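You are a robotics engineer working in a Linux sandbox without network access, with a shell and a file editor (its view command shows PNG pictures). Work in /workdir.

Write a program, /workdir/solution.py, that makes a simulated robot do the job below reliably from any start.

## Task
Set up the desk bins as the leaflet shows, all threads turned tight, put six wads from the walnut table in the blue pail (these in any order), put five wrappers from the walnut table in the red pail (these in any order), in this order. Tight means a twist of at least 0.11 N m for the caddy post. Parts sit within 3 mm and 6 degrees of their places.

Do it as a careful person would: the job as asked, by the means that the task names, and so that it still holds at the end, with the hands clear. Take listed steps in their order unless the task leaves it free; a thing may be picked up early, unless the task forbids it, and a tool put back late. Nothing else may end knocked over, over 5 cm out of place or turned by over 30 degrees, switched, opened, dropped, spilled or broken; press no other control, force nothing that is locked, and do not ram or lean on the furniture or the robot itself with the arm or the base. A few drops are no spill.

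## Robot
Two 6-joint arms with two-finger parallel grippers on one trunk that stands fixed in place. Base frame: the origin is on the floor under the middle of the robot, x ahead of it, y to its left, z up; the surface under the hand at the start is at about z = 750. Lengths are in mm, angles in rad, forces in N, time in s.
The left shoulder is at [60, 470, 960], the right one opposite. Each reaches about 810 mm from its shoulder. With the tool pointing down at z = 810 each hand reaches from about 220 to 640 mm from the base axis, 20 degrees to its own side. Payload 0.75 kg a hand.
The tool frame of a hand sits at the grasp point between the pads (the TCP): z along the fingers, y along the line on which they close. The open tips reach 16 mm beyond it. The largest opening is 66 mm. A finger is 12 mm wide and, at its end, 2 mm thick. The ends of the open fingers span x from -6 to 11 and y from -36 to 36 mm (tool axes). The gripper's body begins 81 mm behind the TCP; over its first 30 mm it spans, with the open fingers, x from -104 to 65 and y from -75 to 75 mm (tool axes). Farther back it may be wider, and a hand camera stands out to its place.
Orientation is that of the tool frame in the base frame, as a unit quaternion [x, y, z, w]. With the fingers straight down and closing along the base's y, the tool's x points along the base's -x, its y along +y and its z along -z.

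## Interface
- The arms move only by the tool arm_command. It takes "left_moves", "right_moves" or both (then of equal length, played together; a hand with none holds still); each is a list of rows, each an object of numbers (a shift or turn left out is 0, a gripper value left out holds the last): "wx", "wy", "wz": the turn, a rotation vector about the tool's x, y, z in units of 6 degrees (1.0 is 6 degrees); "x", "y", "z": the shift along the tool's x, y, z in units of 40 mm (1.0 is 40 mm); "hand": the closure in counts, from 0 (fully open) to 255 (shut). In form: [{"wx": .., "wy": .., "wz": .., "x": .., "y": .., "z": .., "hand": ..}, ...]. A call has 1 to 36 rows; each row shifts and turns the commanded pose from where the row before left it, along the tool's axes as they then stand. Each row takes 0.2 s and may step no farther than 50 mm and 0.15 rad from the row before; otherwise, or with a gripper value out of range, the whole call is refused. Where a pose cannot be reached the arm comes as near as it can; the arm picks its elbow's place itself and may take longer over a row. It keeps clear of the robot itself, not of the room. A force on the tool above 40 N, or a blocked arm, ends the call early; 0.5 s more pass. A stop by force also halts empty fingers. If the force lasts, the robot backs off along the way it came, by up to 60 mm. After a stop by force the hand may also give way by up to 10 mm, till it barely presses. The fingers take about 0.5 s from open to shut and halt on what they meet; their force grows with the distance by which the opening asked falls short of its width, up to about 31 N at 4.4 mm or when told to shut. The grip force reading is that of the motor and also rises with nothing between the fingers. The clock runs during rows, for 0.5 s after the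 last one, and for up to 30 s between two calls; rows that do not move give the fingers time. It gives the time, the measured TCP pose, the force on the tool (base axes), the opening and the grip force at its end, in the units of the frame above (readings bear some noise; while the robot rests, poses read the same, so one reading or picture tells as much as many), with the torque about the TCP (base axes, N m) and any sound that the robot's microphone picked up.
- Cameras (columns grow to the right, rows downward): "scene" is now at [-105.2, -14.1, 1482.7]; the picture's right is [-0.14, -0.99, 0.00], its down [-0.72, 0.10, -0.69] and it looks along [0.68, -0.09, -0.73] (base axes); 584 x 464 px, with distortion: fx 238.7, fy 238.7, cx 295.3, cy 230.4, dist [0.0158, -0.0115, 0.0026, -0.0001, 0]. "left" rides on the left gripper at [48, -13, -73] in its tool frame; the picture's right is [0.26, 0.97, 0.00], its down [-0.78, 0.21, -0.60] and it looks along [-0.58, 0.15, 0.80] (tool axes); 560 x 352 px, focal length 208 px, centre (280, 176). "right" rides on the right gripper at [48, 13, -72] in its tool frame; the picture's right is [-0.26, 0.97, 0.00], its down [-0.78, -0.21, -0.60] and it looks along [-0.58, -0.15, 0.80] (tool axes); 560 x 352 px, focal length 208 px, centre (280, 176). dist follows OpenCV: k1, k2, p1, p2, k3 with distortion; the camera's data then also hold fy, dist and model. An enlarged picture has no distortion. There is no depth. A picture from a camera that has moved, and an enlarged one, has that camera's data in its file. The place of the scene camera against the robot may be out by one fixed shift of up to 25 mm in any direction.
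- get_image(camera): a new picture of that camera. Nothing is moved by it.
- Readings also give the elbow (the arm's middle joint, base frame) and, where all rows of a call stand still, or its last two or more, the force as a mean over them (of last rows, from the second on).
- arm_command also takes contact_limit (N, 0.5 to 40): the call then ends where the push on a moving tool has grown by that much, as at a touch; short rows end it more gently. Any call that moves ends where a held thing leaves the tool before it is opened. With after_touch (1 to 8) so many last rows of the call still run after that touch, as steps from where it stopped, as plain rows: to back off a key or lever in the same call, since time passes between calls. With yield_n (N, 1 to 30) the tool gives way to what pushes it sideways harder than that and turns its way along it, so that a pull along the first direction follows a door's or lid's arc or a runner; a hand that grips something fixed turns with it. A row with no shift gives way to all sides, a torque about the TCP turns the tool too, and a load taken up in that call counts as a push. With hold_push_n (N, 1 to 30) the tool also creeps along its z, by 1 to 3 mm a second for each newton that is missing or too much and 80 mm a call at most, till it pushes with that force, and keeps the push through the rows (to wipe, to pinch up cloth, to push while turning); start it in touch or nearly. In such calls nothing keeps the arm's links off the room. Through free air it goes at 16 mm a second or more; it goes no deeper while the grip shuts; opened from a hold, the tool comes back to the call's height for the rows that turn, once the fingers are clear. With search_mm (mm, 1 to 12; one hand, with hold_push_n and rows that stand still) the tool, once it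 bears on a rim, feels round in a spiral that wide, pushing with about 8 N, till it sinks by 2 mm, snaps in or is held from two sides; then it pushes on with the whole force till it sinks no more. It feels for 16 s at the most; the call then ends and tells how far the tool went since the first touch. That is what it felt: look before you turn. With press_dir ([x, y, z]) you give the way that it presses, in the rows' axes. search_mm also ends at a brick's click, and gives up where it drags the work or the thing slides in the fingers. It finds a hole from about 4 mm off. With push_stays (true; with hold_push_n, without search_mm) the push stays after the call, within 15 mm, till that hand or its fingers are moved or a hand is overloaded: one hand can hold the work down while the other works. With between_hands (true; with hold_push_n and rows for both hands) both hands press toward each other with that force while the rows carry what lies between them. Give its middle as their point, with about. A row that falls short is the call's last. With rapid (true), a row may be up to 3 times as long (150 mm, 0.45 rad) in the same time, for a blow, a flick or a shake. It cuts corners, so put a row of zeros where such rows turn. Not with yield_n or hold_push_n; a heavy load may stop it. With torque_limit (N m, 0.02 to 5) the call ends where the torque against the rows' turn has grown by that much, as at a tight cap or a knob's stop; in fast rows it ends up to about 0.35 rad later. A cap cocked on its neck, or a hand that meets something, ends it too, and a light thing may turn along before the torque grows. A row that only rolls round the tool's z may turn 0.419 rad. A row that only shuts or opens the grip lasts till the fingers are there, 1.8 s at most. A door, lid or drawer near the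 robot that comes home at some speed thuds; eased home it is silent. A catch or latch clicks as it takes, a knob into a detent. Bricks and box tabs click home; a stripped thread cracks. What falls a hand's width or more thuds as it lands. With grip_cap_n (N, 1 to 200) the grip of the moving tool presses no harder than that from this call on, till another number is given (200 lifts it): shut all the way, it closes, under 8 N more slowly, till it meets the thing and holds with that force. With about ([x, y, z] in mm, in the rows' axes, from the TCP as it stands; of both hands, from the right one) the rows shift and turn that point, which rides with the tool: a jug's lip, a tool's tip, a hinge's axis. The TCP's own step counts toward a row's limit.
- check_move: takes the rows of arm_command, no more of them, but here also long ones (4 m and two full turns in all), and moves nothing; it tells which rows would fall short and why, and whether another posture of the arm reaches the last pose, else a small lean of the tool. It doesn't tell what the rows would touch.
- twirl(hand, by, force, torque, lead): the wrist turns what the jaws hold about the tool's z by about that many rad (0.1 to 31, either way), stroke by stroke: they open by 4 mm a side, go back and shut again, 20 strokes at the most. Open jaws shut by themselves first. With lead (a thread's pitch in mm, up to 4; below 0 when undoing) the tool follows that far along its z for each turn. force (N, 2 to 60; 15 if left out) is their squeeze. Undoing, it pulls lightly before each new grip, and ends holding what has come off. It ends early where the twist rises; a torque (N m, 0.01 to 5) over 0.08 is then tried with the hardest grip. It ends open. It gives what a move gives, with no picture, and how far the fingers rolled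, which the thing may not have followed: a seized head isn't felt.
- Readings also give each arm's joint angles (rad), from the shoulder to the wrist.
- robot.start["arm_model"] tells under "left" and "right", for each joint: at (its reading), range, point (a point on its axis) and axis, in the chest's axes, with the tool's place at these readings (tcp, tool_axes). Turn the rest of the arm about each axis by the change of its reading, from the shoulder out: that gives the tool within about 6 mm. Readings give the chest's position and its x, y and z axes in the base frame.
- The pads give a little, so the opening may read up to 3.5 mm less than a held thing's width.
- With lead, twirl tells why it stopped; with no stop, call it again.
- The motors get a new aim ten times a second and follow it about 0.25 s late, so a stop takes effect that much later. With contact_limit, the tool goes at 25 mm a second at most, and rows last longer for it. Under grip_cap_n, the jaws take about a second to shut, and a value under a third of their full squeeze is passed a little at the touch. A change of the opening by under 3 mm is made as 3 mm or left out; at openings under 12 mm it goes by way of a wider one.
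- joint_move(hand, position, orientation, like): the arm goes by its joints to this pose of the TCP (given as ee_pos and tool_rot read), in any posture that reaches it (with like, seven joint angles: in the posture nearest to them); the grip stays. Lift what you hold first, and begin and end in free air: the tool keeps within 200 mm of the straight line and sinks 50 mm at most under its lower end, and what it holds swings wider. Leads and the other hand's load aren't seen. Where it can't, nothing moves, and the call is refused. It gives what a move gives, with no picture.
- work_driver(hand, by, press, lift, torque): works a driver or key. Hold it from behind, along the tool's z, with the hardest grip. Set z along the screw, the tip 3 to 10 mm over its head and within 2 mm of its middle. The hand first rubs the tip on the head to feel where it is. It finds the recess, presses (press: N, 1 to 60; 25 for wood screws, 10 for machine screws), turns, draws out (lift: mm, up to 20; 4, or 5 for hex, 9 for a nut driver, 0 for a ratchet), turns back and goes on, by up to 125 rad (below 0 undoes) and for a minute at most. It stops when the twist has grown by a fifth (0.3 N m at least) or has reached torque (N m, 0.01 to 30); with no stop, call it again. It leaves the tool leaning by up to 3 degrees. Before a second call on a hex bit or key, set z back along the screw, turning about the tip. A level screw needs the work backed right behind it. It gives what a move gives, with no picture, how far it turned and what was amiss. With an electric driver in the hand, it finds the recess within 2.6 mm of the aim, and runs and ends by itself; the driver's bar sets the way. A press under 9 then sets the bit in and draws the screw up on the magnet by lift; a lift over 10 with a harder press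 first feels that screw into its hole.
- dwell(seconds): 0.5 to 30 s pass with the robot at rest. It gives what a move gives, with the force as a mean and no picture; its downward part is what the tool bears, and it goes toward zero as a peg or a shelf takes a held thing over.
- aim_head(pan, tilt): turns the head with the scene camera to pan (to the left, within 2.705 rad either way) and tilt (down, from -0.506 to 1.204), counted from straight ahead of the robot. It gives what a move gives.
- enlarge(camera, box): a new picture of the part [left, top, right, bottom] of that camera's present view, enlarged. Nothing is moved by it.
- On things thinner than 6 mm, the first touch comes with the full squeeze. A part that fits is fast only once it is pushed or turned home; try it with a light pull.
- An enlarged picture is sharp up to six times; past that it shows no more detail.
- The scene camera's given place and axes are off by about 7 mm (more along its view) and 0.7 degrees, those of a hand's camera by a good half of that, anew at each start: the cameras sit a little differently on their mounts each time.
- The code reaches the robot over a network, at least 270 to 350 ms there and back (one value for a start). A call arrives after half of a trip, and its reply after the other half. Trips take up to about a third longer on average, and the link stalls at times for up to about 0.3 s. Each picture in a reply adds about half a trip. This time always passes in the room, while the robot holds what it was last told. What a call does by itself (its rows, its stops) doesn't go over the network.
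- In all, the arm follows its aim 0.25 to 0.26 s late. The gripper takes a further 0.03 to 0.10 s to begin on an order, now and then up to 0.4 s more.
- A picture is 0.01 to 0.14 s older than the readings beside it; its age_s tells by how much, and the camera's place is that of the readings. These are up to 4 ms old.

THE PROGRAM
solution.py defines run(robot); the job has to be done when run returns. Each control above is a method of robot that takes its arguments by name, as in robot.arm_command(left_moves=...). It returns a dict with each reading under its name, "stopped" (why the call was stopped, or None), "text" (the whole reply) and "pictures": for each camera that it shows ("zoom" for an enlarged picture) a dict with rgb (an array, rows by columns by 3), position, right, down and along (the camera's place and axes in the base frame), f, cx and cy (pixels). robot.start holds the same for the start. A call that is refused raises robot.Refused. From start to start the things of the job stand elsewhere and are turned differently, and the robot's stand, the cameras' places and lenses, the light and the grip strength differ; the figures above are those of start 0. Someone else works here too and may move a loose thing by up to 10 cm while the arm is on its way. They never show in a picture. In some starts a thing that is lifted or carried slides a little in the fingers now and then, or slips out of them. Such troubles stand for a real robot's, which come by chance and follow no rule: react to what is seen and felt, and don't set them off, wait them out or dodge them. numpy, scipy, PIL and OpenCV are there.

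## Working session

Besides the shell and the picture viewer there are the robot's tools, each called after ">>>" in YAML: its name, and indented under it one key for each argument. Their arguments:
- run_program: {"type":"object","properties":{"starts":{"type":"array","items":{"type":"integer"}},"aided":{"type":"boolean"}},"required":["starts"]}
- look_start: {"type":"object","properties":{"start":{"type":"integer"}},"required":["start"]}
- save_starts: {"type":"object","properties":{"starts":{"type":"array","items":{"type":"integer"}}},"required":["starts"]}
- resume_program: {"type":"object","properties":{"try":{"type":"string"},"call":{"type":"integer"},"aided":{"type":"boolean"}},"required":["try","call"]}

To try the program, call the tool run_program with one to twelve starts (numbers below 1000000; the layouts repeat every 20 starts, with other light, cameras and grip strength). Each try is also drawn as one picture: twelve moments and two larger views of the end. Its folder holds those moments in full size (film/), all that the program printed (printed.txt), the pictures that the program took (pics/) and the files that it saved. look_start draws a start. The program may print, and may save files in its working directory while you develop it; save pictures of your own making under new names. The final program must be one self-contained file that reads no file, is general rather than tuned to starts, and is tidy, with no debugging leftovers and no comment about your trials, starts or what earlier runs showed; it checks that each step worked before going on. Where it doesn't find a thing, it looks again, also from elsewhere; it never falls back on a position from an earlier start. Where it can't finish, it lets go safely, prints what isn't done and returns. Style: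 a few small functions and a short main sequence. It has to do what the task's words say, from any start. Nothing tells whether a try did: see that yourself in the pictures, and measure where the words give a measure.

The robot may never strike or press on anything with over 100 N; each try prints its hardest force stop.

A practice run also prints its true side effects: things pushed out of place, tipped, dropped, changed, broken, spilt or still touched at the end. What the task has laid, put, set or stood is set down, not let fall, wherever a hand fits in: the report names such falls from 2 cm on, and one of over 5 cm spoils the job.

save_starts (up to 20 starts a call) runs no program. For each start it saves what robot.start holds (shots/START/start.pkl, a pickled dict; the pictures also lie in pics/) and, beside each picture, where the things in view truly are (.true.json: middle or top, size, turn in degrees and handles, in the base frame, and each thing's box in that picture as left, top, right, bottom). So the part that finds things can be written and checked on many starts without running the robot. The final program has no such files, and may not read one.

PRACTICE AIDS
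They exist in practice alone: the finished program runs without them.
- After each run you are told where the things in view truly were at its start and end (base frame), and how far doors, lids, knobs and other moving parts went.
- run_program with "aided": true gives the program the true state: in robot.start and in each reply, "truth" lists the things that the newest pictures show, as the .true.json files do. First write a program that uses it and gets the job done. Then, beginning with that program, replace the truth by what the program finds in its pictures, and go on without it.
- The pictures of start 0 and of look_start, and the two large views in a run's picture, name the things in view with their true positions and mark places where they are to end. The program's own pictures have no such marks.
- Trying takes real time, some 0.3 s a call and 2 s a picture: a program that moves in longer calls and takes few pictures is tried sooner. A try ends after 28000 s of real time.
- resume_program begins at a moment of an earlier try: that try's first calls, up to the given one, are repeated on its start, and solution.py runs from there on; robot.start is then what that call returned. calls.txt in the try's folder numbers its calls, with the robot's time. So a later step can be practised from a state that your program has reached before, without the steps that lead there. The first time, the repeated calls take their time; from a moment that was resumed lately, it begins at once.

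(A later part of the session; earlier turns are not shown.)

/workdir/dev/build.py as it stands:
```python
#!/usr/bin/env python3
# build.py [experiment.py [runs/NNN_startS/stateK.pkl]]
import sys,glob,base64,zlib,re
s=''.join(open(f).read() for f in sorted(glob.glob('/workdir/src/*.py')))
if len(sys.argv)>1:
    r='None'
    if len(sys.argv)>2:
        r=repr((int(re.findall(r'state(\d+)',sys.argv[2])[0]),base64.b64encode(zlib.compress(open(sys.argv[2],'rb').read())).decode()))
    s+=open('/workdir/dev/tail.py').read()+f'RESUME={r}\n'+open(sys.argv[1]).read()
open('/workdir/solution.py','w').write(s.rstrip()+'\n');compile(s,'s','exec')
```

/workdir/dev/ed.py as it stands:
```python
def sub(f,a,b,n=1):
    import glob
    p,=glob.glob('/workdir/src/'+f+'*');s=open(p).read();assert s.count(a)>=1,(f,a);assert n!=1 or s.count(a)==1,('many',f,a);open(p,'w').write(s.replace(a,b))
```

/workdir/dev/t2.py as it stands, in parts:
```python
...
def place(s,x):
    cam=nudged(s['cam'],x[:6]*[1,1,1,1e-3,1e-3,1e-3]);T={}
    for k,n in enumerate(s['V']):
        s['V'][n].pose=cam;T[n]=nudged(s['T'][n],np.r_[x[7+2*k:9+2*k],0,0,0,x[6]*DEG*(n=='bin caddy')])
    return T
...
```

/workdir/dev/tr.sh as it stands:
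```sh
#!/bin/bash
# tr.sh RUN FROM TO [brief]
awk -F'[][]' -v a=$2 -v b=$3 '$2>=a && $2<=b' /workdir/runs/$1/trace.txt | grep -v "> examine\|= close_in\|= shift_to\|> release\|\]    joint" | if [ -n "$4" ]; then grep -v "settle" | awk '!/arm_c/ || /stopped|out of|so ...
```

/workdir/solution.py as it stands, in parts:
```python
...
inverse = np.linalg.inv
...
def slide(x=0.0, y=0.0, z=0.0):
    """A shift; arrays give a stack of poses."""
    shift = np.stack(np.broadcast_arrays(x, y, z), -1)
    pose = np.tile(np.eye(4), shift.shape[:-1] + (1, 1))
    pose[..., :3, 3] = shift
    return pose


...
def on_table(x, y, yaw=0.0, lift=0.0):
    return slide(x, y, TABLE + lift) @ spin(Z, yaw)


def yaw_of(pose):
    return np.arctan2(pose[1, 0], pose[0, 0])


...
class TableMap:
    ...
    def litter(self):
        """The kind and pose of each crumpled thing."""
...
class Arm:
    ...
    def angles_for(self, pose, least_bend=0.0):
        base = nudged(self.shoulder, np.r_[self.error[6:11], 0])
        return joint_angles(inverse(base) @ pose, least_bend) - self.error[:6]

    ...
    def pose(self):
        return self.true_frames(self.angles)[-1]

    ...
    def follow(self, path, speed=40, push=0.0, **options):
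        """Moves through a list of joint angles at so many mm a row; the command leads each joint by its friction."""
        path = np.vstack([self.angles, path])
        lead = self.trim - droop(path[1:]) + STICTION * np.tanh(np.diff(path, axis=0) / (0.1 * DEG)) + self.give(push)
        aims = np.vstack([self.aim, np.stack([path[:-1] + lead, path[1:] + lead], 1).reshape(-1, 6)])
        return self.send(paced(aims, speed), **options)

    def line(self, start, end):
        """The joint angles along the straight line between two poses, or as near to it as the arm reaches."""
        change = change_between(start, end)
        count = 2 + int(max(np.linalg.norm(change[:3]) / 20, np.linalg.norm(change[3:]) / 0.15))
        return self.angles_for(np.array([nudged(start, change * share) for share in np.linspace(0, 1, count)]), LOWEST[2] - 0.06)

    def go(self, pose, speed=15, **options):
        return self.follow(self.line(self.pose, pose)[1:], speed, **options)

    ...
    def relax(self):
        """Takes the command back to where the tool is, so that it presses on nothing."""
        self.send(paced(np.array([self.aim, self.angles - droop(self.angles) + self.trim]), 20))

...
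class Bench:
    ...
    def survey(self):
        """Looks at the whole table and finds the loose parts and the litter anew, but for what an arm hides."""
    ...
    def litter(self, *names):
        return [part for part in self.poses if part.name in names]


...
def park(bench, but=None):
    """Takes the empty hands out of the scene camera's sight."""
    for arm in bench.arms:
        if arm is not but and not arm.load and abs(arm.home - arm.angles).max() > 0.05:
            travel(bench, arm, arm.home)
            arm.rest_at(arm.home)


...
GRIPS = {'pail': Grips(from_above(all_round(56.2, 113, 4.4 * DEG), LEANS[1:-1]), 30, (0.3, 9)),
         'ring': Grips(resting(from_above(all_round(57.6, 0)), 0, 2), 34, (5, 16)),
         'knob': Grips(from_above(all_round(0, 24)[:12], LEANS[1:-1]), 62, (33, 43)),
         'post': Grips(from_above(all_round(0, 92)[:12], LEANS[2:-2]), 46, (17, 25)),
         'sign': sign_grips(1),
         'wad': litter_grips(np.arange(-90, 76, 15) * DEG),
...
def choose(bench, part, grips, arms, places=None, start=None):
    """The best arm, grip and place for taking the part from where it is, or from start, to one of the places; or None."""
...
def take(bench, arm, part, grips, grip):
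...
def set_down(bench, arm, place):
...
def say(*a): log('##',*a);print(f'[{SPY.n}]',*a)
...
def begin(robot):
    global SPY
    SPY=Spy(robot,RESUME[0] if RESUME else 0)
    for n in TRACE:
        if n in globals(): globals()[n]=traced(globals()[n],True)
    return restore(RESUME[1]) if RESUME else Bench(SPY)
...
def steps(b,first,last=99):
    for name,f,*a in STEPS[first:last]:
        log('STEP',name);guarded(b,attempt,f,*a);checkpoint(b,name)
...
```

```bash
cd /workdir; dev/tr.sh 052_start36 50 125 | cut -c1-200; echo; dev/tr.sh 048_start3 611 660 | cut -c1-200
```

```text
[50] checkpoint look round 50
[50] STEP bring the caddy within reach
[50] > clear_lane
[50] > shift_to wrapper a(40, 2) .
[50] > close_in right wrapper . <[ 0. 0. 19.6] y-170.0 t10.0>
[51] arm_c r n=17 p=[252.3 14.3 839.2] F=[-1.9 -4.6 1.3] w=65.9 t=97.1
[52] = examine right wrapper -> True 0.0s
[53] arm_c r n=4 p=[260.4 17.4 799.2] F=[-2.2 -5. 1.4] w=65.9 t=99.2
[53] settle [ 0.5 -1.9 1.1 0. -0.1 0. ] -> [ 0.5 -1.9 1.1 0. -0.1 0. ] 0
[54] arm_c r n=5 {'contact_limit': 10} p=[259.5 23.5 770.9] F=[-1.9 -4.6 1.6] w=65.9 t=101.3
[55] arm_c r n=5 p=[259.3 24.2 770.1] F=[-0.8 -2.7 12.1] w=65.9 t=103.1
[56] arm_c r n=1 {'grip_cap_n': 9} p=[257.8 24.2 769.8] F=[-1.8 -1.7 14. ] w=61.9 t=108.9
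[57] arm_c r n=2 p=[257.7 24.1 770. ] F=[ 0.6 0.9 -0.8] w=47.7 t=110.6
[58] arm_c r n=1 p=[257.5 24.3 770.1] F=[ 0.1 0.4 -0.8] w=65.7 t=111.9
[59] arm_c r n=4 p=[259.3 16.1 811.4] F=[ 2.8 6.7 -3. ] w=65.7 t=113.5
[59] ! close_in the fingers missed the wrapper
[59] ! shift_to the fingers missed the wrapper
[59] ! clear_lane the fingers missed the wrapper
[59] ## trouble fetch_caddy : the fingers missed the wrapper
[59] checkpoint trouble 59
[59] > recover
[60] arm_c r n=17 p=[ 281.9 -519.3 1079.8] F=[ 4.2 -0.4 0.8] w=65.7 t=117.8
[65] fit caddy <[581.8 -12.4 750. ] y-92.4 t0.0> d [-0. -0. -0. -0. 0. 0.] share 0.83
[65] > clear_lane
[65] > shift_to wrapper a(40, 2) .
[65] > close_in right wrapper . <[-5. 0. 19.6] y-170.0 t10.0>
[66] arm_c r n=17 p=[253.3 -1.8 836.9] F=[-1.8 -4.5 1.2] w=65.7 t=126.7
[67] = examine right wrapper -> True 0.0s
[68] arm_c r n=3 p=[261.7 0.3 797.6] F=[-1.7 -3.8 0.5] w=65.7 t=128.6
[68] settle [ 0.6 -0.2 -0.5 -0.1 0.1 -0.1] -> [ 0.6 -0.2 -0.5 -0.1 0.1 -0.1] 0
[69] arm_c r n=4 {'contact_limit': 10} p=[259.3 4.4 771. ] F=[-2.4 -4.7 0.9] w=65.7 t=130.6
[70] arm_c r n=5 p=[260.2 5.2 769.6] F=[ 2.3 5.5 12.8] w=65.5 t=132.6
[71] arm_c r n=1 {'grip_cap_n': 9} p=[257.6 4.4 769.8] F=[-0.1 -1.2 13.4] w=57.0 t=138.9
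[72] arm_c r n=8 p=[257.4 2.9 782.8] F=[ 0.3 1.4 -3.9] w=33.4 t=141.4
[73] arm_c r n=5 {'contact_limit': 8} p=[259. 5.8 783.6] F=[-1.2 -0.1 3.2] w=18.8 t=143.4 stopped in row 5 (right hand): the force on the tool changed by as much as was asked
[74] arm_c r n=1 p=[259.1 5.8 784. ] F=[0.9 1. 4.2] w=17.7 t=144.9
[75] arm_c r n=1 p=[259.1 5.8 784. ] F=[0.8 0.9 0.3] w=65.9 t=146.3
[76] arm_c r n=4 p=[261.9 -3.5 824.9] F=[ 2.5 4.8 -2.3] w=65.9 t=148.0
[76] ! shift_to the wrapper did not come up
[76] ! clear_lane the wrapper did not come up
[76] ## trouble fetch_caddy : the wrapper did not come up
[76] checkpoint trouble 76
[76] > recover
[77] arm_c r n=17 p=[ 281.5 -519.5 1081.4] F=[2.3 0.5 1.7] w=65.9 t=152.2
[82] fit caddy <[581.8 -12.4 750. ] y-92.4 t0.0> d [-0. -0. -0. -0. 0. 0.] share 0.83
[82] > clear_lane
[82] > shift_to wrapper a(40, 2) .
[82] > close_in right wrapper . <[ 0. 0. 19.6] y170.0 t10.0>
[83] arm_c r n=17 p=[246.6 -0.5 837.4] F=[-2.8 -4.3 0.9] w=65.9 t=161.0
[84] = examine right wrapper -> True 0.0s
[85] arm_c r n=3 p=[253.9 2.3 797.4] F=[-1.9 -4.5 1.7] w=65.9 t=162.9
[85] settle [ 0.1 -1.3 -0.6 -0.2 -0.1 -0.1] -> [ 0.1 -1.3 -0.6 -0.2 -0.1 -0.1] 0
[86] arm_c r n=4 {'contact_limit': 10} p=[253.2 8.3 770.1] F=[-1.3 -4.7 2.3] w=65.9 t=164.9
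[87] arm_c r n=4 p=[253.2 8.8 769.8] F=[-0.5 -1.4 6.2] w=65.7 t=166.5
[88] arm_c r n=1 {'grip_cap_n': 9} p=[252. 7.8 769.7] F=[-0.2 -0.5 7.2] w=39.5 t=170.5
[89] arm_c r n=7 p=[251.7 6.3 782.1] F=[ 0. -0.2 -3.6] w=39.5 t=172.7
[89] > set_down right <[ 499. -361. 750.] y56.8 t0.0>
[90] arm_c r n=21 p=[ 499. -354.6 793.2] F=[0.4 0.3 2. ] w=39.5 t=177.8
[91] arm_c r n=3 {'contact_limit': 8} p=[ 499.3 -353.7 776.4] F=[-3.5 -1.1 1.8] w=39.5 t=179.6
[92] arm_c r n=1 p=[ 499.8 -353.7 776.5] F=[ 2.2 0.3 -0.7] w=39.5 t=180.6
[93] arm_c r n=1 p=[ 499. -354. 776.4] F=[ 1.7 -0.9 -0.1] w=65.9 t=181.8
[94] arm_c r n=4 p=[ 494.2 -360.1 820.7] F=[ 4.7 0.2 -2.8] w=65.9 t=183.4
[94] > shift_to wad a(98, 2) .
[94] > close_in left wad . <[ 5. 0. 18.7] y-165.0 t20.0>
[95] arm_c r n=11 p=[ 282.4 -518.8 1082.2] F=[ 2.8 -0.6 2.1] w=65.9 t=187.0
[97] arm_c l n=25 p=[307.4 39.6 832.5] F=[-1.7 4.2 1.1] w=65.9 t=193.9
[98] = examine left wad -> True 0.0s
[99] arm_c l n=4 p=[320.3 34.8 792.9] F=[-2.4 3.3 1.2] w=65.9 t=196.1
[99] settle [-1.4 -0.2 0.9 -0.1 0. 0.1] -> [-1.4 -0.2 0.9 -0.1 0. 0.1] 0
[100] arm_c l n=4 {'contact_limit': 10} p=[329.7 32. 766.7] F=[-1.8 4.1 1.8] w=65.9 t=198.0
[101] arm_c l n=5 p=[330.2 31.9 765.1] F=[-1.6 3.2 14. ] w=65.7 t=199.9
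[102] arm_c l n=1 {'grip_cap_n': 9} p=[329.9 31.1 765.1] F=[-0.9 1.5 13.5] w=61.8 t=205.7
[103] arm_c l n=2 p=[329.2 30.5 765.2] F=[ 0.8 -1.6 0. ] w=37.4 t=208.1
[104] arm_c l n=1 p=[329.1 30.6 765.2] F=[-0.1 1.6 -0.5] w=65.9 t=209.3
[105] arm_c l n=4 p=[313.4 34.8 805.9] F=[ 2.2 -5. -1.8] w=65.9 t=210.9
[105] ! close_in the fingers missed the wad
[105] ! shift_to the fingers missed the wad
[105] ! clear_lane the fingers missed the wad
[105] ## trouble fetch_caddy : the fingers missed the wad
[105] checkpoint trouble 105
[105] > recover
[106] arm_c l n=25 p=[ 282.1 519.3 1081. ] F=[2.4 0.6 1.2] w=65.9 t=216.9
[111] fit caddy <[581.8 -12.3 750. ] y-92.4 t0.0> d [ 0. 0. -0. -0. 0. -0.] share 0.84
[111] > clear_lane
[111] > shift_to wad a(98, 2) .
[111] > close_in left wad . <[-5. 0. 19.6] y-15.0 t10.0>
[112] arm_c l n=16 p=[328. 39.4 833.8] F=[-2.7 4.3 1.7] w=65.9 t=225.7
[113] = examine left wad -> True 0.0s
[114] arm_c l n=4 p=[332.8 30.9 793.6] F=[-1.8 3.7 1.2] w=65.9 t=228.0
[114] settle [-0.6 0.7 1.2 -0. -0.2 0.1] -> [-0.6 0.7 1.2 -0. -0.2 0.1] 0
[115] arm_c l n=4 {'contact_limit': 10} p=[335.5 26.3 764.9] F=[-2.3 3.6 1.6] w=65.9 t=229.9
[116] arm_c l n=5 p=[335.9 25.9 764.8] F=[-0.1 2.7 13. ] w=65.7 t=231.7
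[117] arm_c l n=1 {'grip_cap_n': 9} p=[328. 22.6 764.5] F=[-3.8 2.5 17.2] w=47.7 t=237.5
[118] arm_c l n=8 p=[327.3 23.3 776.8] F=[ 0.5 0.4 -3.7] w=29.4 t=240.0
[119] arm_c l n=6 {'contact_limit': 8} p=[326.4 23.6 766.5] F=[ 1. -1.8 2.7] w=28.5 t=242.6 stopped in row 6 (left hand): the force on the tool changed by as much as was asked
[120] arm_c l n=1 p=[326.3 23.8 766.5] F=[ 2.8 -4.6 1.6] w=28.5 t=243.6
[121] arm_c l n=1 p=[325.8 24.6 766.4] F=[-0.4 2.9 -0.1] w=65.5 t=245.6
[122] arm_c l n=4 p=[323.7 35.6 808.3] F=[ 2.6 -4.8 -2.6] w=65.5 t=247.2
[122] ! shift_to the wad did not come up
[122] ! clear_lane the wad did not come up
[122] ## trouble fetch_caddy : the wad did not come up
[122] checkpoint trouble 122
[122] > recover
[123] arm_c l n=16 p=[ 283.3 519.8 1083.7] F=[3.6 0.7 1.1] w=65.5 t=251.3

[611] fit caddy <[345.1 7.3 750. ] y-87.2 t0.0> d [ 0. -0.1 0. 0. -0. -0. ] share 0.63
[611] STEP put wad 1 in the blue pail
[611] > take_litter wad (left,right)
[611] > close_in left wad . <[ 0. 0. 19.6] y-15.0 t10.0>
[612] arm_c l n=1 p=[ 279.8 520.3 1076.6] F=[1.7 0.8 0.3] w=66.0 t=1074.3
[613] arm_c l n=19 p=[302. 346. 838.] F=[ 1.2 -0.9 1.1] w=66.0 t=1079.1
[614] = examine left wad -> True 0.0s
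[615] arm_c l n=3 p=[294.8 343.7 797.4] F=[1.1 0.3 1. ] w=66.0 t=1081.0
[615] settle [-0.6 0.1 0.3 0.1 0.3 0.1] -> [-0.6 0.1 0.3 0.1 0.3 0.1] 0
[616] arm_c l n=4 {'contact_limit': 10} p=[292. 341. 769.1] F=[ 1.3 -0.1 1.6] w=66.0 t=1082.9
[617] arm_c l n=15 {'hold_push_n': 10, 'press_dir': [0.17610673952344927, 0.003026812466157475, 0.9843664229852188], 'grip_cap_n': 9} p=[291. 340.7 768.3] F=[-0.2 1.2 11.5] w=32.1 t=1089.5
[618] arm_c l n=4 p=[289.2 340.4 780.3] F=[ 0.7 -0.1 -4.4] w=31.7 t=1091.1
[618] = take_litter wad (left,right) -> True 0.3s
[618] > put_in_pail left blue pail
[618] > way_into left blue pail 41.70
[618] = way_into left blue pail 41.70 -> (<[355.1 87.9 882. ] y52.7 t0.0>,.) 0.2s
[619] arm_c l n=15 p=[336.1 88.5 924.1] F=[-2.6 4.1 0.9] w=31.7 t=1095.3
[621] fit caddy <[344.8 7.4 750. ] y-87.1 t0.0> d [-0.3 0.1 0. 0. -0. 0.1] share 0.58
[622] arm_c l n=8 p=[336.7 87.4 852. ] F=[ 0.2 -0.3 1.3] w=31.7 t=1099.0
[623] arm_c l n=1 p=[335.6 89.6 849. ] F=[-2.2 2.9 0.4] w=41.8 t=1100.3
[624] arm_c l n=6 p=[335.9 88.9 909.1] F=[ 0.7 -1.4 -2.5] w=41.8 t=1102.3
[625] arm_c l n=1 p=[335.9 89.1 909.6] F=[ 0.6 -0.4 -2.4] w=65.8 t=1103.5
[625] checkpoint put wad 1 in the blue pail 625
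[625] STEP put wad 2 in the blue pail
[625] > take_litter wad (left,right)
[625] > close_in left wad . <[ 0. 0. 18.5] y180.0 t0.0>
[626] arm_c l n=11 p=[379.2 314.2 829.3] F=[ 0.5 -0.5 1.2] w=65.8 t=1106.8
[627] = examine left wad -> True 0.0s
[628] arm_c l n=3 p=[382. 316.1 790.8] F=[ 0.3 -0.2 1.9] w=65.8 t=1108.8
[628] settle [-3.2 0.4 -5.5 0.3 0.7 -0.3] -> [-3.2 0.4 -5.5 0.3 0.7 -0.3] 0
[629] arm_c l n=4 {'contact_limit': 10} p=[381.4 317.2 766.9] F=[-0.9 0.7 2.1] w=65.8 t=1111.1 stopped in row 4 (left hand): the force on the tool changed by as much as was asked
[630] arm_c l n=15 {'hold_push_n': 10, 'press_dir': [0.011813978869871934, 0.007542512708983587, 0.999901765377628], 'grip_cap_n': 9} p=[382.5 314.9 766.6] F=[-3.5 0.7 11.2] w=31.5 t=1117.7
[631] arm_c l n=4 p=[380.4 316.4 776.3] F=[ 0.9 -0.4 -4. ] w=31.5 t=1119.3
[631] = take_litter wad (left,right) -> True 0.3s
[631] > put_in_pail left blue pail
[631] > way_into left blue pail 41.50
[631] = way_into left blue pail 41.50 -> (<[354.7 88. 882. ] y52.6 t0.0>,.) 0.2s
[632] arm_c l n=14 p=[339.4 91.2 924. ] F=[-3.4 3.6 -1.4] w=31.5 t=1123.3
[634] fit caddy <[344.6 7.7 750. ] y-86.7 t0.0> d [-0.2 0.3 0. -0. -0. 0.3] share 0.55
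[635] arm_c l n=8 p=[338.9 90.8 851.4] F=[ 0.8 -0.5 1.2] w=31.5 t=1127.1
[636] arm_c l n=1 p=[338.6 90.5 850.9] F=[ 0.4 -0.7 0.2] w=41.6 t=1128.1
[637] arm_c l n=6 p=[339. 91. 908.9] F=[ 0.5 -1.1 -3.4] w=41.6 t=1130.2
[638] arm_c l n=1 p=[339.5 90.7 910. ] F=[ 0.4 -0.7 -2.3] w=65.6 t=1131.4
[638] checkpoint put wad 2 in the blue pail 638
[638] STEP put wad 3 in the blue pail
[638] > take_litter wad (left,right)
[638] > close_in left wad . <[ 0. 0. 19.6] y-165.0 t10.0>
[639] arm_c l n=13 p=[429.8 405.7 829.9] F=[-0.3 0.4 2.1] w=65.6 t=1135.0
[640] = examine left wad -> True 0.0s
[641] arm_c l n=3 p=[434.7 405.3 793.4] F=[-2.3 -0.5 1.2] w=65.6 t=1137.0
[641] settle [-2.8 2.5 -3.8 0.3 0.7 0. ] -> [-2.8 2.5 -3.8 0.3 0.7 0. ] 0
[642] arm_c l n=5 {'contact_limit': 10} p=[430.2 404.7 768.8] F=[ 1. -0.3 3.2] w=65.8 t=1139.5 stopped in row 5 (left hand): the force on the tool changed by as much as was asked
[643] arm_c l n=5 p=[438.8 408.6 832. ] F=[ 0. 0.1 -3.1] w=65.6 t=1141.3
[643] ! close_in the fingers met something on their way to the wad
[643] ! take_litter the fingers met something on their way to the wad
[643] ## trouble bin_piece wad blue pail : the fingers met something on their way to the wad
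[643] checkpoint trouble 643
[643] > recover
[644] arm_c l n=17 p=[ 281.8 518.2 1080.2] F=[1.7 0.7 0. ] w=65.6 t=1145.6
[649] fit caddy <[345. 7.3 750. ] y-87.2 t0.0> d [ 0.5 -0.3 0. 0. -0. -0.5] share 0.63
[649] > take_litter wad (left,right)
[649] > close_in left wad . <[ 0. 0. 18.5] y-165.0 t0.0>
[650] arm_c l n=16 p=[429.6 394. 838. ] F=[-0.2 0.2 0.8] w=65.6 t=1153.4
[651] = examine left wad -> True 0.0s
[652] arm_c l n=4 p=[434.2 396.3 795.8] F=[-2.3 0.9 1.1] w=65.6 t=1155.5
[652] settle [ 0. 0.1 -0.2 0.2 0. 0.1] -> [ 0. 0.1 -0.2 0.2 0. 0.1] 0
[653] arm_c l n=5 {'contact_limit': 10} p=[433.2 396.8 767.3] F=[-0.2 0. 2.2] w=65.6 t=1157.7
[654] arm_c l n=15 {'hold_push_n': 10, 'press_dir': [-0.0011476134521550094, 0.005939831066486156, 0.9999817005276976], 'grip_cap_n': 9} p=[433.6 397.3 766. ] F=[-3.5 1. 12.4] w=32.6 t=1164.6
[655] arm_c l n=4 p=[430.8 397.4 773.6] F=[ 0.9 0.6 -2.9] w=31.5 t=1166.7
[655] = take_litter wad (left,right) -> True 0.2s
[655] > put_in_pail left blue pail
[655] > way_into left blue pail 41.50
[655] = way_into left blue pail 41.50 -> (<[355.1 87.9 882. ] y52.7 t0.0>,.) 0.2s
[656] arm_c l n=18 p=[337.3 89.2 925.1] F=[-3.2 5. 0.5] w=31.5 t=1171.5
[658] fit caddy <[344.8 7.7 750. ] y-86.9 t0.0> d [-0.3 0.4 0. -0. -0. 0.3] share 0.55
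[659] arm_c l n=8 p=[337.6 88.2 849.9] F=[-0.1 -0.4 2. ] w=31.5 t=1175.1
[660] arm_c l n=1 p=[338.5 89.3 848.4] F=[0. 0.6 0.9] w=41.4 t=1176.1
```

```bash
cd /workdir; grep -a "left the tool" runs/0[2-5]*/trace.txt | cut -c1-230 | head -30; echo; dev/tr.sh 052_start38 78 90 | cut -c1-200; dev/tr.sh 052_start38 170 181 | cut -c1-200; ls runs/052_start38 | grep -v "^fit\|^state"
```

```text
runs/020_start4/trace.txt:[78]    arm_c r n=3  p=[ 396.6 -123.9  778.2] F=[1.4 1.3 0.8] w=26.2 t=143.7 stopped in row 3 (right hand): the held thing left the tool; the commanded pose is now the measured one
runs/020_start4/trace.txt:[106]    arm_c r n=3  p=[ 393.6 -131.6  779.7] F=[2.2 1.9 2.8] w=22.7 t=205.0 stopped in row 3 (right hand): the held thing left the tool; the commanded pose is now the measured one
runs/020_start4/trace.txt:[132]    arm_c r n=3  p=[ 372.8 -140.1  779.2] F=[0.9 0.4 4.4] w=26.7 t=257.4 stopped in row 3 (right hand): the held thing left the tool; the commanded pose is now the measured one
runs/020_start4/trace.txt:[173]    arm_c r n=4  p=[ 407.8 -149.2  782.8] F=[0.4 1.  0.3] w=20.5 t=343.9 stopped in row 4 (right hand): the held thing left the tool; the commanded pose is now the measured one
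runs/020_start4/trace.txt:[229]    arm_c r n=3  p=[ 366.6 -165.8  780.9] F=[ 0.3 -0.7  2.3] w=22.7 t=466.3 stopped in row 3 (right hand): the held thing left the tool; the commanded pose is now the measured one
runs/020_start4/trace.txt:[243]    arm_c r n=3  p=[ 370.7 -160.1  779.9] F=[1.7 1.9 2.7] w=25.1 t=500.3 stopped in row 3 (right hand): the held thing left the tool; the commanded pose is now the measured one
runs/020_start4/trace.txt:[273]    arm_c r n=3  p=[ 383.2 -161.9  775.3] F=[-0.1  0.3 -2.5] w=32.1 t=568.7 stopped in row 3 (right hand): the held thing left the tool; the commanded pose is now the measured one
runs/021_start4/trace.txt:[141]    arm_c r n=3 {'grip_cap_n': 6} p=[ 360.4 -149.1  776.3] F=[ 1.2  1.8 -0.9] w=30.8 t=289.0 stopped in row 3 (right hand): the held thing left the tool; the commanded pose is now the measured one
runs/048_start3/trace.txt:[758]    arm_c r n=4  p=[ 400.2 -427.2  777. ] F=[0.6 0.8 0. ] w=30.6 t=1428.3 stopped in row 4 (right hand): the held thing left the tool; the commanded pose is now the measured one
runs/049_start32/trace.txt:[67]    arm_c r n=16  p=[ 332.1 -351.3  782.3] F=[1.9 1.9 0.6] w=20.9 t=126.2 stopped in row 16 (right hand): the held thing left the tool; the commanded pose is now the measured one
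runs/052_start38/trace.txt:[87]    arm_c r n=5  p=[ 314.5 -224.6  784.6] F=[-1.  -0.9 -0.1] w=18.1 t=160.0 stopped in row 5 (right hand): the held thing left the tool; the commanded pose is now the measured one
runs/052_start38/trace.txt:[178]    arm_c r n=5  p=[ 395.2 -267.9  784.5] F=[ 0.8 -0.3  0.1] w=21.9 t=339.0 stopped in row 5 (right hand): the held thing left the tool; the commanded pose is now the measured one

[78] arm_c l n=4 p=[311.9 286.4 820.3] F=[-0.9 0.5 -2.5] w=66.0 t=138.5
[78] > shift_to wrapper a(38, 2) .
[78] > close_in right wrapper . <[ 0. 0. 18.5] y180.0 t0.0>
[79] arm_c l n=24 p=[ 279.1 518. 1075.9] F=[ 1.3 0.2 -2.2] w=66.0 t=144.5
[81] arm_c r n=15 p=[ 308.9 -215.9 840.1] F=[0.3 0. 1.4] w=66.0 t=149.4
[82] = examine right wrapper -> True 0.0s
[83] arm_c r n=4 p=[ 315.3 -225. 798.5] F=[1.2 0.4 1.7] w=66.0 t=151.5
[83] settle [ 0.3 -1.7 0.1 -0.3 0.2 -0.3] -> [ 0.3 -1.7 0.1 -0.3 0.2 -0.3] 0
[84] arm_c r n=4 {'contact_limit': 10} p=[ 315.3 -224.7 769.4] F=[ 0.6 -0.6 1.2] w=66.0 t=153.4
[85] arm_c r n=1 p=[ 315.1 -224.6 769.2] F=[ 0.6 0.6 -1.1] w=66.0 t=154.4
[86] arm_c r n=1 {'grip_cap_n': 9} p=[ 314.6 -224.8 769.1] F=[1.9 1.5 1.9] w=39.8 t=157.5
[87] arm_c r n=5 p=[ 314.5 -224.6 784.6] F=[-1. -0.9 -0.1] w=18.1 t=160.0 stopped in row 5 (right hand): the held thing left the tool
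[88] arm_c r n=1 p=[ 314.9 -224.1 785.2] F=[-1.8 -1.5 1. ] w=33.8 t=161.2
[89] arm_c r n=4 p=[ 313.1 -225.1 827.7] F=[ 0. -0.7 -2.8] w=33.8 t=162.8
[89] ! shift_to the wrapper has slipped out of the fingers
[89] ! clear_lane the wrapper has slipped out of the fingers
[89] ## trouble fetch_caddy : the wrapper has slipped out of the fingers
[89] checkpoint trouble 89
[89] > recover
[90] arm_c r n=16 p=[ 279. -518.3 1076.7] F=[ 0.6 0.5 -2.5] w=33.8 t=167.1
[170] fit blue sign <[ 442.9 -479.8 758. ] y-77.3 t0.0> d [-0.3 0.2 -0. 0. 0. 0.2] share 0.99
[170] > clear_lane
[170] > shift_to wrapper a(36, 2) .
[170] > close_in right wrapper . <[ 0. 0. 18.5] y170.0 t0.0>
[171] arm_c r n=1 p=[ 280.4 -520.3 1076.5] F=[ 1.7 0. -0.3] w=66.0 t=325.1
[172] arm_c r n=14 p=[ 389.2 -261.8 837.4] F=[-1.7 -0.8 1.8] w=66.0 t=328.7
[173] = examine right wrapper -> True 0.0s
[174] arm_c r n=4 p=[ 396.9 -267.9 800.4] F=[1.4 1. 1.5] w=66.0 t=330.9
[174] settle [ 1.4 -1.4 1.8 0.1 0. -0.1] -> [ 1.4 -1.4 1.8 0.1 0. -0.1] 0
[175] arm_c r n=4 {'contact_limit': 10} p=[ 396.2 -267.1 769.4] F=[1.9 0.5 2. ] w=66.0 t=332.8
[176] arm_c r n=1 p=[ 395.3 -268.3 769. ] F=[-0.7 0.1 -0.1] w=66.0 t=333.9
[177] arm_c r n=1 {'grip_cap_n': 9} p=[ 394. -268.4 769. ] F=[-0.5 -0.6 1.9] w=38.2 t=336.8
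[178] arm_c r n=5 p=[ 395.2 -267.9 784.5] F=[ 0.8 -0.3 0.1] w=21.9 t=339.0 stopped in row 5 (right hand): the held thing left the tool
[179] arm_c r n=1 p=[ 395.4 -267.5 784.5] F=[-0.9 -0.6 0.2] w=37.9 t=340.2
[180] arm_c r n=4 p=[ 393.2 -268.2 828.4] F=[ 0.2 -0.6 -3.3] w=37.9 t=341.8
[180] ! shift_to the wrapper has slipped out of the fingers
[180] ! clear_lane the wrapper has slipped out of the fingers
[180] ## trouble fetch_caddy : the wrapper has slipped out of the fingers
[180] checkpoint trouble 180
[180] > recover
[181] arm_c r n=14 p=[ 280.3 -518.8 1078.2] F=[ 2.2 0.1 -0.4] w=37.9 t=345.5
calls.txt
film
film.png
pics
printed.txt
solution.py
trace.txt
```

```bash
cd /workdir; cat > /tmp/e.py <<'E'
import sys;sys.path.insert(0,'dev')
from ed import sub
sub('70',"""    if grips.sweep:
        arm.follow([arm.angles_for(tool)], 4, push=10)
    arm.load, arm.load_pose = part, inverse(arm.pose) @ bench.poses.pop(part)
    arm.grip(0, grip_cap_n=9 if grips.sweep else 200)
""","""    if grips.sweep:
        arm.go(slide(z=-3) @ arm.pose, 4, push=SWEEP_PUSH)
    arm.load, arm.load_pose = part, inverse(arm.pose) @ bench.poses.pop(part)
    arm.grip(0, grip_cap_n=SWEEP_GRIP if grips.sweep else 200)
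    if grips.sweep:
        arm.relax()
        arm.grip(0)
""")
sub('70',"STAND_OFF = 65.0\n","STAND_OFF = 65.0\nSWEEP_PUSH, SWEEP_GRIP = 4, 12\n")
sub('70',"""    start, width = arm.pose, arm.opening
    if arm.go(slide(z=15) @ start, 6) or arm.opening < max(grips.widths[0], width - 4):
        arm.go(start, 6, contact_limit=8)
""","""    start = arm.pose
    stopped = arm.go(slide(z=15) @ start, 6)
    if stopped or arm.opening < grips.widths[0]:
        if stopped:
            arm.go(start, 6, contact_limit=8)
""")
E
python3 /tmp/e.py
cat > /tmp/x.py <<'E'
def run(robot):
  global SWEEP_PUSH,SWEEP_GRIP
  try:
    b=begin(robot);steps(b,0,1)
    P=[(4,12),(4,20),(4,200)]
    for k in range(3):
        park(b);b.survey()
        L=sorted(b.litter('wad','wrapper'),key=lambda p:(p.name,b.poses[p][1,3]))
        for i,piece in enumerate(L):
            SWEEP_PUSH,SWEEP_GRIP=P[(i+k)%3]
            c=choose(b,piece,GRIPS[piece.name],b.arms)
            if not c: continue
            arm,grip,_=c
            try:
                if not take(b,arm,piece,GRIPS[piece.name],grip): say('X moved');continue
                w=arm.opening;place=slide(z=-15)@arm.pose@arm.load_pose;place=on_table(*place[:2,3],yaw_of(place))
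                arm.follow(arm.line(arm.pose,slide(z=50)@arm.pose),40);w2=arm.opening
                set_down(b,arm,place)
                say('X',piece.name,SWEEP_GRIP,'ok',w,w2)
            except Trouble as e:
                say('X',piece.name,SWEEP_GRIP,'FAIL',e)
  except SystemExit: pass
E
python3 dev/build.py /tmp/x.py; sed -i 's/^def say(\*a): log(.##.,\*a);print(f.\[{SPY.n}\].,\*a)/def say(*a): log("##",*a)/' solution.py; grep -n "^def say" solution.py
```

```text
1855:def say(*a): log("##",*a)
```

>>> run_program:
  starts: [36,37,38,39]
  aided: true

```text
start 36: the program ran to its end; ended at 885 s after 531 calls; force stops 7, the hardest at 40 N; side effects: none; picture: runs/053_start36/film.png
truly, at the start (base frame, mm): bin caddy middle [578.0, -4.0, 765.0], turned -92.0 degrees; blue pail middle [613.0, 228.0, 810.0], turned -84.0 degrees; blue sign middle [339.0, -352.0, 779.0], turned -93.0 degrees; red pail middle [612.0, -289.0, 810.0], turned -5.0 degrees; red sign middle [304.0, -350.0, 779.0], turned -93.0 degrees; caddy post middle [374.0, -353.0, 834.0], turned 87.0 degrees; carrying knob middle [460.0, 440.0, 767.0], turned 117.0 degrees; yellow pail ring middle [780.0, 423.0, 758.0], turned -106.0 degrees; green pail ring middle [595.0, -478.0, 758.0], turned -75.0 degrees; wad middle [332.0, 330.0, 761.0], turned 63.0 degrees; wad middle [346.0, -442.0, 763.0], turned 155.0 degrees; wad middle [396.0, 112.0, 763.0], turned -31.0 degrees; wad middle [337.0, -55.0, 762.0], turned -136.0 degrees; wad middle [318.0, 238.0, 762.0], turned -4.0 degrees; wad middle [330.0, 24.0, 763.0], turned -64.0 degrees; wrapper middle [360.0, -214.0, 759.0], turned 109.0 degrees
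truly, at the end (base frame, mm): bin caddy middle [578.0, -4.0, 765.0], turned -92.0 degrees; blue pail middle [613.0, 228.0, 810.0], turned -84.0 degrees; blue sign middle [339.0, -352.0, 779.0], turned -93.0 degrees; red pail middle [612.0, -289.0, 810.0], turned -5.0 degrees; red sign middle [304.0, -350.0, 779.0], turned -93.0 degrees; caddy post middle [374.0, -353.0, 834.0], turned 87.0 degrees; carrying knob middle [460.0, 440.0, 767.0], turned 117.0 degrees; yellow pail ring middle [780.0, 423.0, 758.0], turned -106.0 degrees; green pail ring middle [595.0, -478.0, 758.0], turned -75.0 degrees; wad middle [345.0, -445.0, 763.0], turned 146.0 degrees; wad middle [329.0, -60.0, 762.0], turned -145.0 degrees; wad middle [326.0, 16.0, 763.0], turned -56.0 degrees; wad middle [397.0, 112.0, 763.0], turned -23.0 degrees; wad middle [312.0, 203.0, 762.0], turned -145.0 degrees; wad middle [314.0, 345.0, 761.0], turned 61.0 degrees; wrapper middle [472.0, -253.0, 760.0], turned 20.0 degrees

start 37: the program ran to its end; ended at 772 s after 474 calls; force stops 7, the hardest at 40 N; side effects: none; picture: runs/053_start37/film.png
truly, at the start (base frame, mm): bin caddy middle [499.0, 137.0, 765.0], turned -75.0 degrees; blue pail middle [595.0, 381.0, 810.0], turned -86.0 degrees; blue sign middle [477.0, -308.0, 779.0], turned -101.0 degrees; red pail middle [595.0, -105.0, 810.0], turned -90.0 degrees; red sign middle [442.0, -302.0, 779.0], turned -101.0 degrees; caddy post middle [511.0, -315.0, 834.0], turned 79.0 degrees; carrying knob middle [439.0, 533.0, 767.0], turned 95.0 degrees; yellow pail ring middle [553.0, 656.0, 758.0], turned 162.0 degrees; green pail ring middle [620.0, -258.0, 758.0], turned -91.0 degrees; wad middle [735.0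, 432.0, 761.0], turned -47.0 degrees; wad middle [478.0, -402.0, 763.0], turned -172.0 degrees; wad middle [422.0, -160.0, 762.0], turned 4.0 degrees; wad middle [376.0, -280.0, 763.0], turned 178.0 degrees; wad middle [558.0, 518.0, 762.0], turned 61.0 degrees; wad middle [360.0, 429.0, 763.0], turned -124.0 degrees; wrapper middle [442.0, 411.0, 760.0], turned -102.0 degrees
truly, at the end (base frame, mm): bin caddy middle [499.0, 137.0, 765.0], turned -75.0 degrees; blue pail middle [595.0, 381.0, 810.0], turned -86.0 degrees; blue sign middle [477.0, -308.0, 779.0], turned -101.0 degrees; red pail middle [595.0, -105.0, 810.0], turned -90.0 degrees; red sign middle [442.0, -302.0, 779.0], turned -101.0 degrees; caddy post middle [511.0, -315.0, 834.0], turned 79.0 degrees; carrying knob middle [439.0, 533.0, 767.0], turned 95.0 degrees; yellow pail ring middle [553.0, 656.0, 758.0], turned 162.0 degrees; green pail ring middle [620.0, -258.0, 758.0], turned -91.0 degrees; wad middle [485.0, -412.0, 763.0], turned -172.0 degrees; wad middle [381.0, -279.0, 763.0], turned 177.0 degrees; wad middle [423.0, -152.0, 762.0], turned 5.0 degrees; wad middle [353.0, 440.0, 763.0], turned -131.0 degrees; wrapper middle [297.0, 101.0, 760.0], turned -6.0 degrees; wrapper middle [306.0, 216.0, 759.0], turned 86.0 degrees; wrapper middle [272.0, 335.0, 760.0], turned -81.0 degrees

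start 38: the program ran to its end; ended at 863 s after 510 calls; force stops 8, the hardest at 40 N; side effects: none; picture: runs/053_start38/film.png
truly, at the start (base frame, mm): bin caddy middle [560.0, -64.0, 765.0], turned -92.0 degrees; blue pail middle [631.0, 233.0, 810.0], turned 83.0 degrees; blue sign middle [445.0, -480.0, 779.0], turned -77.0 degrees; red pail middle [595.0, -305.0, 810.0], turned -90.0 degrees; red sign middle [411.0, -488.0, 779.0], turned -77.0 degrees; caddy post middle [479.0, -472.0, 834.0], turned 103.0 degrees; carrying knob middle [519.0, 252.0, 767.0], turned -67.0 degrees; yellow pail ring middle [620.0, 456.0, 758.0], turned 49.0 degrees; green pail ring middle [597.0, -489.0, 758.0], turned -82.0 degrees; wad middle [426.0, 99.0, 763.0], turned -164.0 degrees; wad middle [433.0, -66.0, 763.0], turned 93.0 degrees; wad middle [362.0, 340.0, 762.0], turned 39.0 degrees; wad middle [283.0, -421.0, 762.0], turned -67.0 degrees; wad middle [298.0, 70.0, 761.0], turned 0.0 degrees; wad middle [481.0, -327.0, 763.0], turned 105.0 degrees; wrapper middle [512.0, 158.0, 760.0], turned 11.0 degrees
truly, at the end (base frame, mm): bin caddy middle [560.0, -64.0, 765.0], turned -92.0 degrees; blue pail middle [631.0, 233.0, 810.0], turned 83.0 degrees; blue sign middle [445.0, -480.0, 779.0], turned -77.0 degrees; red pail middle [595.0, -305.0, 810.0], turned -90.0 degrees; red sign middle [411.0, -488.0, 779.0], turned -77.0 degrees; caddy post middle [479.0, -472.0, 834.0], turned 103.0 degrees; carrying knob middle [519.0, 252.0, 767.0], turned -67.0 degrees; yellow pail ring middle [620.0, 456.0, 758.0], turned 49.0 degrees; green pail ring middle [597.0, -489.0, 758.0], turned -82.0 degrees; wad middle [280.0, -429.0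, 762.0], turned -68.0 degrees; wad middle [465.0, -335.0, 763.0], turned 130.0 degrees; wad middle [420.0, -85.0, 763.0], turned 75.0 degrees; wad middle [297.0, 75.0, 761.0], turned -1.0 degrees; wad middle [427.0, 94.0, 763.0], turned -162.0 degrees; wad middle [352.0, 341.0, 762.0], turned 37.0 degrees; wrapper middle [280.0, -58.0, 759.0], turned -131.0 degrees

start 39: the program ran to its end; ended at 811 s after 463 calls; force stops 6, the hardest at 41 N; side effects: none; picture: runs/053_start39/film.png
truly, at the start (base frame, mm): bin caddy middle [549.0, -165.0, 765.0], turned -93.0 degrees; blue pail middle [634.0, 78.0, 810.0], turned -163.0 degrees; blue sign middle [445.0, -542.0, 779.0], turned -100.0 degrees; red pail middle [667.0, -406.0, 810.0], turned -78.0 degrees; red sign middle [411.0, -536.0, 779.0], turned -100.0 degrees; caddy post middle [480.0, -548.0, 834.0], turned 80.0 degrees; carrying knob middle [311.0, 253.0, 767.0], turned 12.0 degrees; yellow pail ring middle [720.0, 292.0, 758.0], turned -65.0 degrees; green pail ring middle [664.0, -601.0, 758.0], turned -129.0 degrees; wad middle [353.0, -372.0, 762.0], turned 125.0 degrees; wad middle [346.0, -266.0, 763.0], turned -19.0 degrees; wad middle [337.0, -587.0, 763.0], turned -158.0 degrees; wad middle [490.0, 124.0, 762.0], turned -113.0 degrees; wad middle [415.0, -152.0, 763.0], turned -15.0 degrees; wad middle [545.0, 405.0, 761.0], turned -171.0 degrees; wrapper middle [348.0, -488.0, 760.0], turned 87.0 degrees
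truly, at the end (base frame, mm): bin caddy middle [549.0, -165.0, 765.0], turned -93.0 degrees; blue pail middle [634.0, 78.0, 810.0], turned -163.0 degrees; blue sign middle [445.0, -542.0, 779.0], turned -100.0 degrees; red pail middle [667.0, -406.0, 810.0], turned -78.0 degrees; red sign middle [411.0, -536.0, 779.0], turned -100.0 degrees; caddy post middle [480.0, -548.0, 834.0], turned 80.0 degrees; carrying knob middle [311.0, 253.0, 767.0], turned 12.0 degrees; yellow pail ring middle [720.0, 292.0, 758.0], turned -65.0 degrees; green pail ring middle [664.0, -601.0, 758.0], turned -129.0 degrees; wad middle [213.0, -535.0, 762.0], turned 63.0 degrees; wad middle [347.0, -370.0, 762.0], turned 131.0 degrees; wad middle [341.0, -253.0, 763.0], turned -14.0 degrees; wad middle [395.0, -141.0, 763.0], turned -13.0 degrees; wad middle [493.0, 121.0, 762.0], turned -115.0 degrees; wad middle [551.0, 396.0, 761.0], turned -171.0 degrees; wrapper middle [289.0, -80.0, 757.0], turned -75.0 degrees
```

```bash
cd /workdir; cat runs/053_*/trace.txt | grep -a "## X" | awk '{print $4,$5,$6,($6=="FAIL"? $8" "$9" "$10" "$11:"")}' | sort | uniq -c; grep -a "stopped" runs/053_*/trace.txt | grep -av "as much as was asked" | cut -c1-220 | head -20
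```

```text
      7 moved   
     23 wad 12 ok 
      1 wad 20 FAIL fingers missed the wad
     20 wad 20 ok 
      1 wad 200 FAIL fingers missed the wad
     22 wad 200 ok 
      2 wrapper 12 FAIL wrapper has slipped out
      1 wrapper 12 FAIL wrapper is no longer
      9 wrapper 12 ok 
     16 wrapper 20 ok 
      1 wrapper 200 FAIL wrapper has slipped out
     15 wrapper 200 ok 
runs/053_start36/trace.txt:[122]    arm_c l n=1 {'grip_cap_n': 20} p=[320.3 242.9 765.7] F=[1.1 0.5 0.3] w=52.1 t=213.5 stopped in row 1 (left hand): the force on the tool passed its limit at 40 N (the readings are from 
runs/053_start36/trace.txt:[137]    arm_c l n=1 {'grip_cap_n': 200} p=[332.  336.1 766.2] F=[-0.4 -0.3  0.6] w=47.1 t=238.6 stopped in row 1 (left hand): the force on the tool passed its limit at 40 N (the readings are f
runs/053_start36/trace.txt:[182]    arm_c l n=1 {'grip_cap_n': 200} p=[265.2  27.3 770.4] F=[ 1.2 -0.7  9. ] w=34.2 t=314.2 stopped in row 1 (left hand): the force on the tool passed its limit at 40 N (the readings are f
runs/053_start36/trace.txt:[185]    arm_c l n=4  p=[264.   25.3 782.4] F=[ 1.4 -1.1 -0.3] w=0.0 t=318.4 stopped in row 4 (left hand): the held thing left the tool; the commanded pose is now the measured one
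runs/053_start36/trace.txt:[292]    arm_c l n=1 {'grip_cap_n': 200} p=[317.1 245.1 765.8] F=[-1.1  0.3 -1.2] w=14.8 t=492.9 stopped in row 1 (left hand): the force on the tool passed its limit at 40 N (the readings are f
runs/053_start36/trace.txt:[339]    arm_c r n=1 {'grip_cap_n': 200} p=[ 348.  -213.8  766.6] F=[-0.3 -1.3 -0.5] w=40.7 t=570.0 stopped in row 1 (right hand): the force on the tool passed its limit at 40 N (the readings a
runs/053_start36/trace.txt:[394]    arm_c r n=1 {'grip_cap_n': 200} p=[ 356.7 -445.5  766. ] F=[1.5 0.1 0.8] w=54.0 t=652.3 stopped in row 1 (right hand): the force on the tool passed its limit at 40 N (the readings are 
runs/053_start36/trace.txt:[458]    arm_c l n=1 {'grip_cap_n': 20} p=[321.  350.4 766.3] F=[0.2 0.5 0.3] w=53.6 t=768.2 stopped in row 1 (left hand): the force on the tool passed its limit at 40 N (the readings are from 
runs/053_start37/trace.txt:[167]    arm_c l n=1 {'grip_cap_n': 200} p=[282.6 326.8 768.8] F=[ 0.8 -0.3 -0.7] w=46.0 t=273.5 stopped in row 1 (left hand): the force on the tool passed its limit at 40 N (the readings are f
runs/053_start37/trace.txt:[281]    arm_c l n=1  p=[301.7 109.2 768.3] F=[ 0.5 -0.7  3.1] w=37.7 t=458.3 stopped in row 1 (left hand): the force on the tool passed its limit at 40 N (the readings are from after the stop)
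runs/053_start37/trace.txt:[283]    arm_c l n=4  p=[302.8 110.2 784.7] F=[0.4 1.  4. ] w=0.0 t=462.1 stopped in row 4 (left hand): the held thing left the tool; the commanded pose is now the measured one
runs/053_start37/trace.txt:[292]    arm_c l n=1 {'grip_cap_n': 200} p=[295.1 219.3 766. ] F=[-1.6 -0.5  0.6] w=47.3 t=480.4 stopped in row 1 (left hand): the force on the tool passed its limit at 40 N (the readings are f
runs/053_start37/trace.txt:[322]    arm_c l n=1 {'grip_cap_n': 20} p=[437.1 415.  766.2] F=[-1.1 -1.   0.2] w=39.3 t=530.5 stopped in row 1 (left hand): the force on the tool passed its limit at 40 N (the readings are fr
runs/053_start37/trace.txt:[390]    arm_c l n=1 {'grip_cap_n': 200} p=[361.3 433.  766.6] F=[ 1.2 -1.8  1. ] w=39.5 t=635.5 stopped in row 1 (left hand): the force on the tool passed its limit at 40 N (the readings are f
runs/053_start37/trace.txt:[450]    arm_c l n=1 {'grip_cap_n': 20} p=[278.3 323.6 768.9] F=[ 0.2 -1.4 -1.6] w=65.5 t=737.6 stopped in row 1 (left hand): the force on the tool passed its limit at 40 N (the readings are fr
runs/053_start37/trace.txt:[465]    arm_c l n=1 {'grip_cap_n': 200} p=[435.1 415.6 767.1] F=[-0.6  0.4  0.8] w=58.8 t=759.0 stopped in row 1 (left hand): the force on the tool passed its limit at 40 N (the readings are f
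runs/053_start38/trace.txt:[93]    arm_c r n=1 {'grip_cap_n': 200} p=[430.8 -66.6 771. ] F=[-0.8  1.   0.4] w=40.4 t=158.0 stopped in row 1 (right hand): the force on the tool passed its limit at 40 N (the readings are f
runs/053_start38/trace.txt:[140]    arm_c l n=1 {'grip_cap_n': 200} p=[361.9 338.1 766. ] F=[-0.4  0.1  0.6] w=58.6 t=234.6 stopped in row 1 (left hand): the force on the tool passed its limit at 40 N (the readings are f
runs/053_start38/trace.txt:[160]    arm_c r n=4  p=[ 322.3 -227.4  784. ] F=[-1.7 -0.7 -0.6] w=17.6 t=273.8 stopped in row 4 (right hand): the held thing left the tool; the commanded pose is now the measured one
runs/053_start38/trace.txt:[223]    arm_c r n=1 {'grip_cap_n': 20} p=[ 289.2 -424.6  769. ] F=[-0.2  1.5  3.9] w=55.0 t=380.8 stopped in row 1 (right hand): the force on the tool passed its limit at 40 N (the readings ar
```

```bash
cd /workdir; grep -a "passed its limit" runs/053_*/trace.txt | grep -ao "grip_cap_n': [0-9]*" | sort | uniq -c; grep -a -B12 "X wrapper 12 FAIL the wrapper has\|X wad 20 FAIL" runs/053_*/trace.txt | grep -a "arm_c\|X " | cut -d: -f2- | sed 's/runs.053_start..\/trace.txt-//; s/ \+/ /g' | cut -c1-150; grep -a "X moved" runs/053_*/trace.txt | cut -c1-60
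```

```text
      9 grip_cap_n': 20
     18 grip_cap_n': 200
[277] arm_c l n=3 p=[301.2 113.1 795.7] F=[ 0.4 -0.6 1.3] w=66.0 t=448.0
 10} p=[299.8 113.8 766. ] F=[0.1 1.8 6.9] w=65.8 t=450.0
[279] arm_c l n=2 p=[300. 113.3 766. ] F=[-6.3 9.4 18.7] w=65.0 t=451.2
 12} p=[300.1 111.1 765.8] F=[-2.1 0.5 15.5] w=39.8 t=457.0
 the force on the tool passed its limit at 40 N (the readings are from after the stop); the commanded pose is now the measured one
[282] arm_c l n=1 p=[301.7 109.2 768.3] F=[ 0.7 -2.1 3.8] w=37.4 t=459.3
 the held thing left the tool; the commanded pose is now the measured one
[284] arm_c l n=1 p=[302.7 110.6 784.7] F=[-0.9 0.9 -0.2] w=16.1 t=463.3
[285] arm_c l n=4 p=[302.7 111.3 825.2] F=[ 0.7 -0.9 -3.1] w=16.1 t=464.9
[285] ## X wrapper 12 FAIL the wrapper has slipped out of the fingers
[154] arm_c r n=4 p=[ 317.2 -224.3 795. ] F=[0. 0.1 1. ] w=66.0 t=259.1
 10} p=[ 317.5 -225. 767.6] F=[1.3 1.2 3.2] w=66.0 t=261.0
[156] arm_c r n=2 p=[ 317.7 -224.9 767.5] F=[-6.4 -3.9 23.9] w=66.0 t=262.2
 12} p=[ 318. -224.7 767.5] F=[-5.9 -4.2 26.3] w=64.0 t=268.6
[158] arm_c r n=1 p=[ 319.4 -226. 767.9] F=[-1.6 -1.6 0.1] w=47.4 t=270.4
[159] arm_c r n=1 p=[ 320.2 -226.2 768. ] F=[-0.8 -1.7 0.9] w=38.7 t=271.5
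 the held thing left the tool; the commanded pose is now the measured one
[161] arm_c r n=1 p=[ 323. -227.2 784.6] F=[-0.5 -0.4 0.3] w=33.4 t=275.0
[162] arm_c r n=4 p=[ 321.4 -226.6 826.6] F=[-1.2 -0.6 -3. ] w=33.4 t=276.6
[162] ## X wrapper 12 FAIL the wrapper has slipped out of the fingers
[206] arm_c r n=3 p=[ 337.9 -582.3 795.5] F=[ 0.7 -0.7 1.6] w=66.1 t=359.7
 10} p=[ 339.5 -580.7 766.9] F=[-2.8 0.5 1.6] w=66.1 t=361.8
[208] arm_c r n=2 p=[ 339.7 -580.9 766.5] F=[-5.3 2.4 21.4] w=65.9 t=363.1
 20} p=[ 339.2 -582.6 766.5] F=[-0.8 0.8 7.7] w=34.0 t=366.1 stopped in row 1 (right hand): the force on the tool passed its limit at 40 N (the readin
[210] arm_c r n=1 p=[ 339.3 -582.5 766.6] F=[-2.4 1.5 5. ] w=34.0 t=367.2
[211] arm_c r n=1 p=[ 339.7 -582.1 766.6] F=[ 1.1 -0.8 1.9] w=0.0 t=369.6
[212] arm_c r n=1 p=[ 339.9 -581.9 766.6] F=[-0.8 -0.3 1.9] w=0.0 t=370.7
[213] arm_c r n=1 p=[ 339.9 -580.7 766.8] F=[0. 0.3 5.7] w=65.7 t=372.1
[214] arm_c r n=4 p=[ 338.3 -582.3 810.6] F=[-1.2 0.8 -2.6] w=65.9 t=373.8
[214] ## X wad 20 FAIL the fingers missed the wad
runs/053_start36/trace.txt:[422] ## X moved
runs/053_start38/trace.txt:[345] ## X moved
runs/053_start38/trace.txt:[495] ## X moved
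runs/053_start39/trace.txt:[150] ## X moved
runs/053_start39/trace.txt:[295] ## X moved
runs/053_start39/trace.txt:[297] ## X moved
runs/053_start39/trace.txt:[431] ## X moved
```

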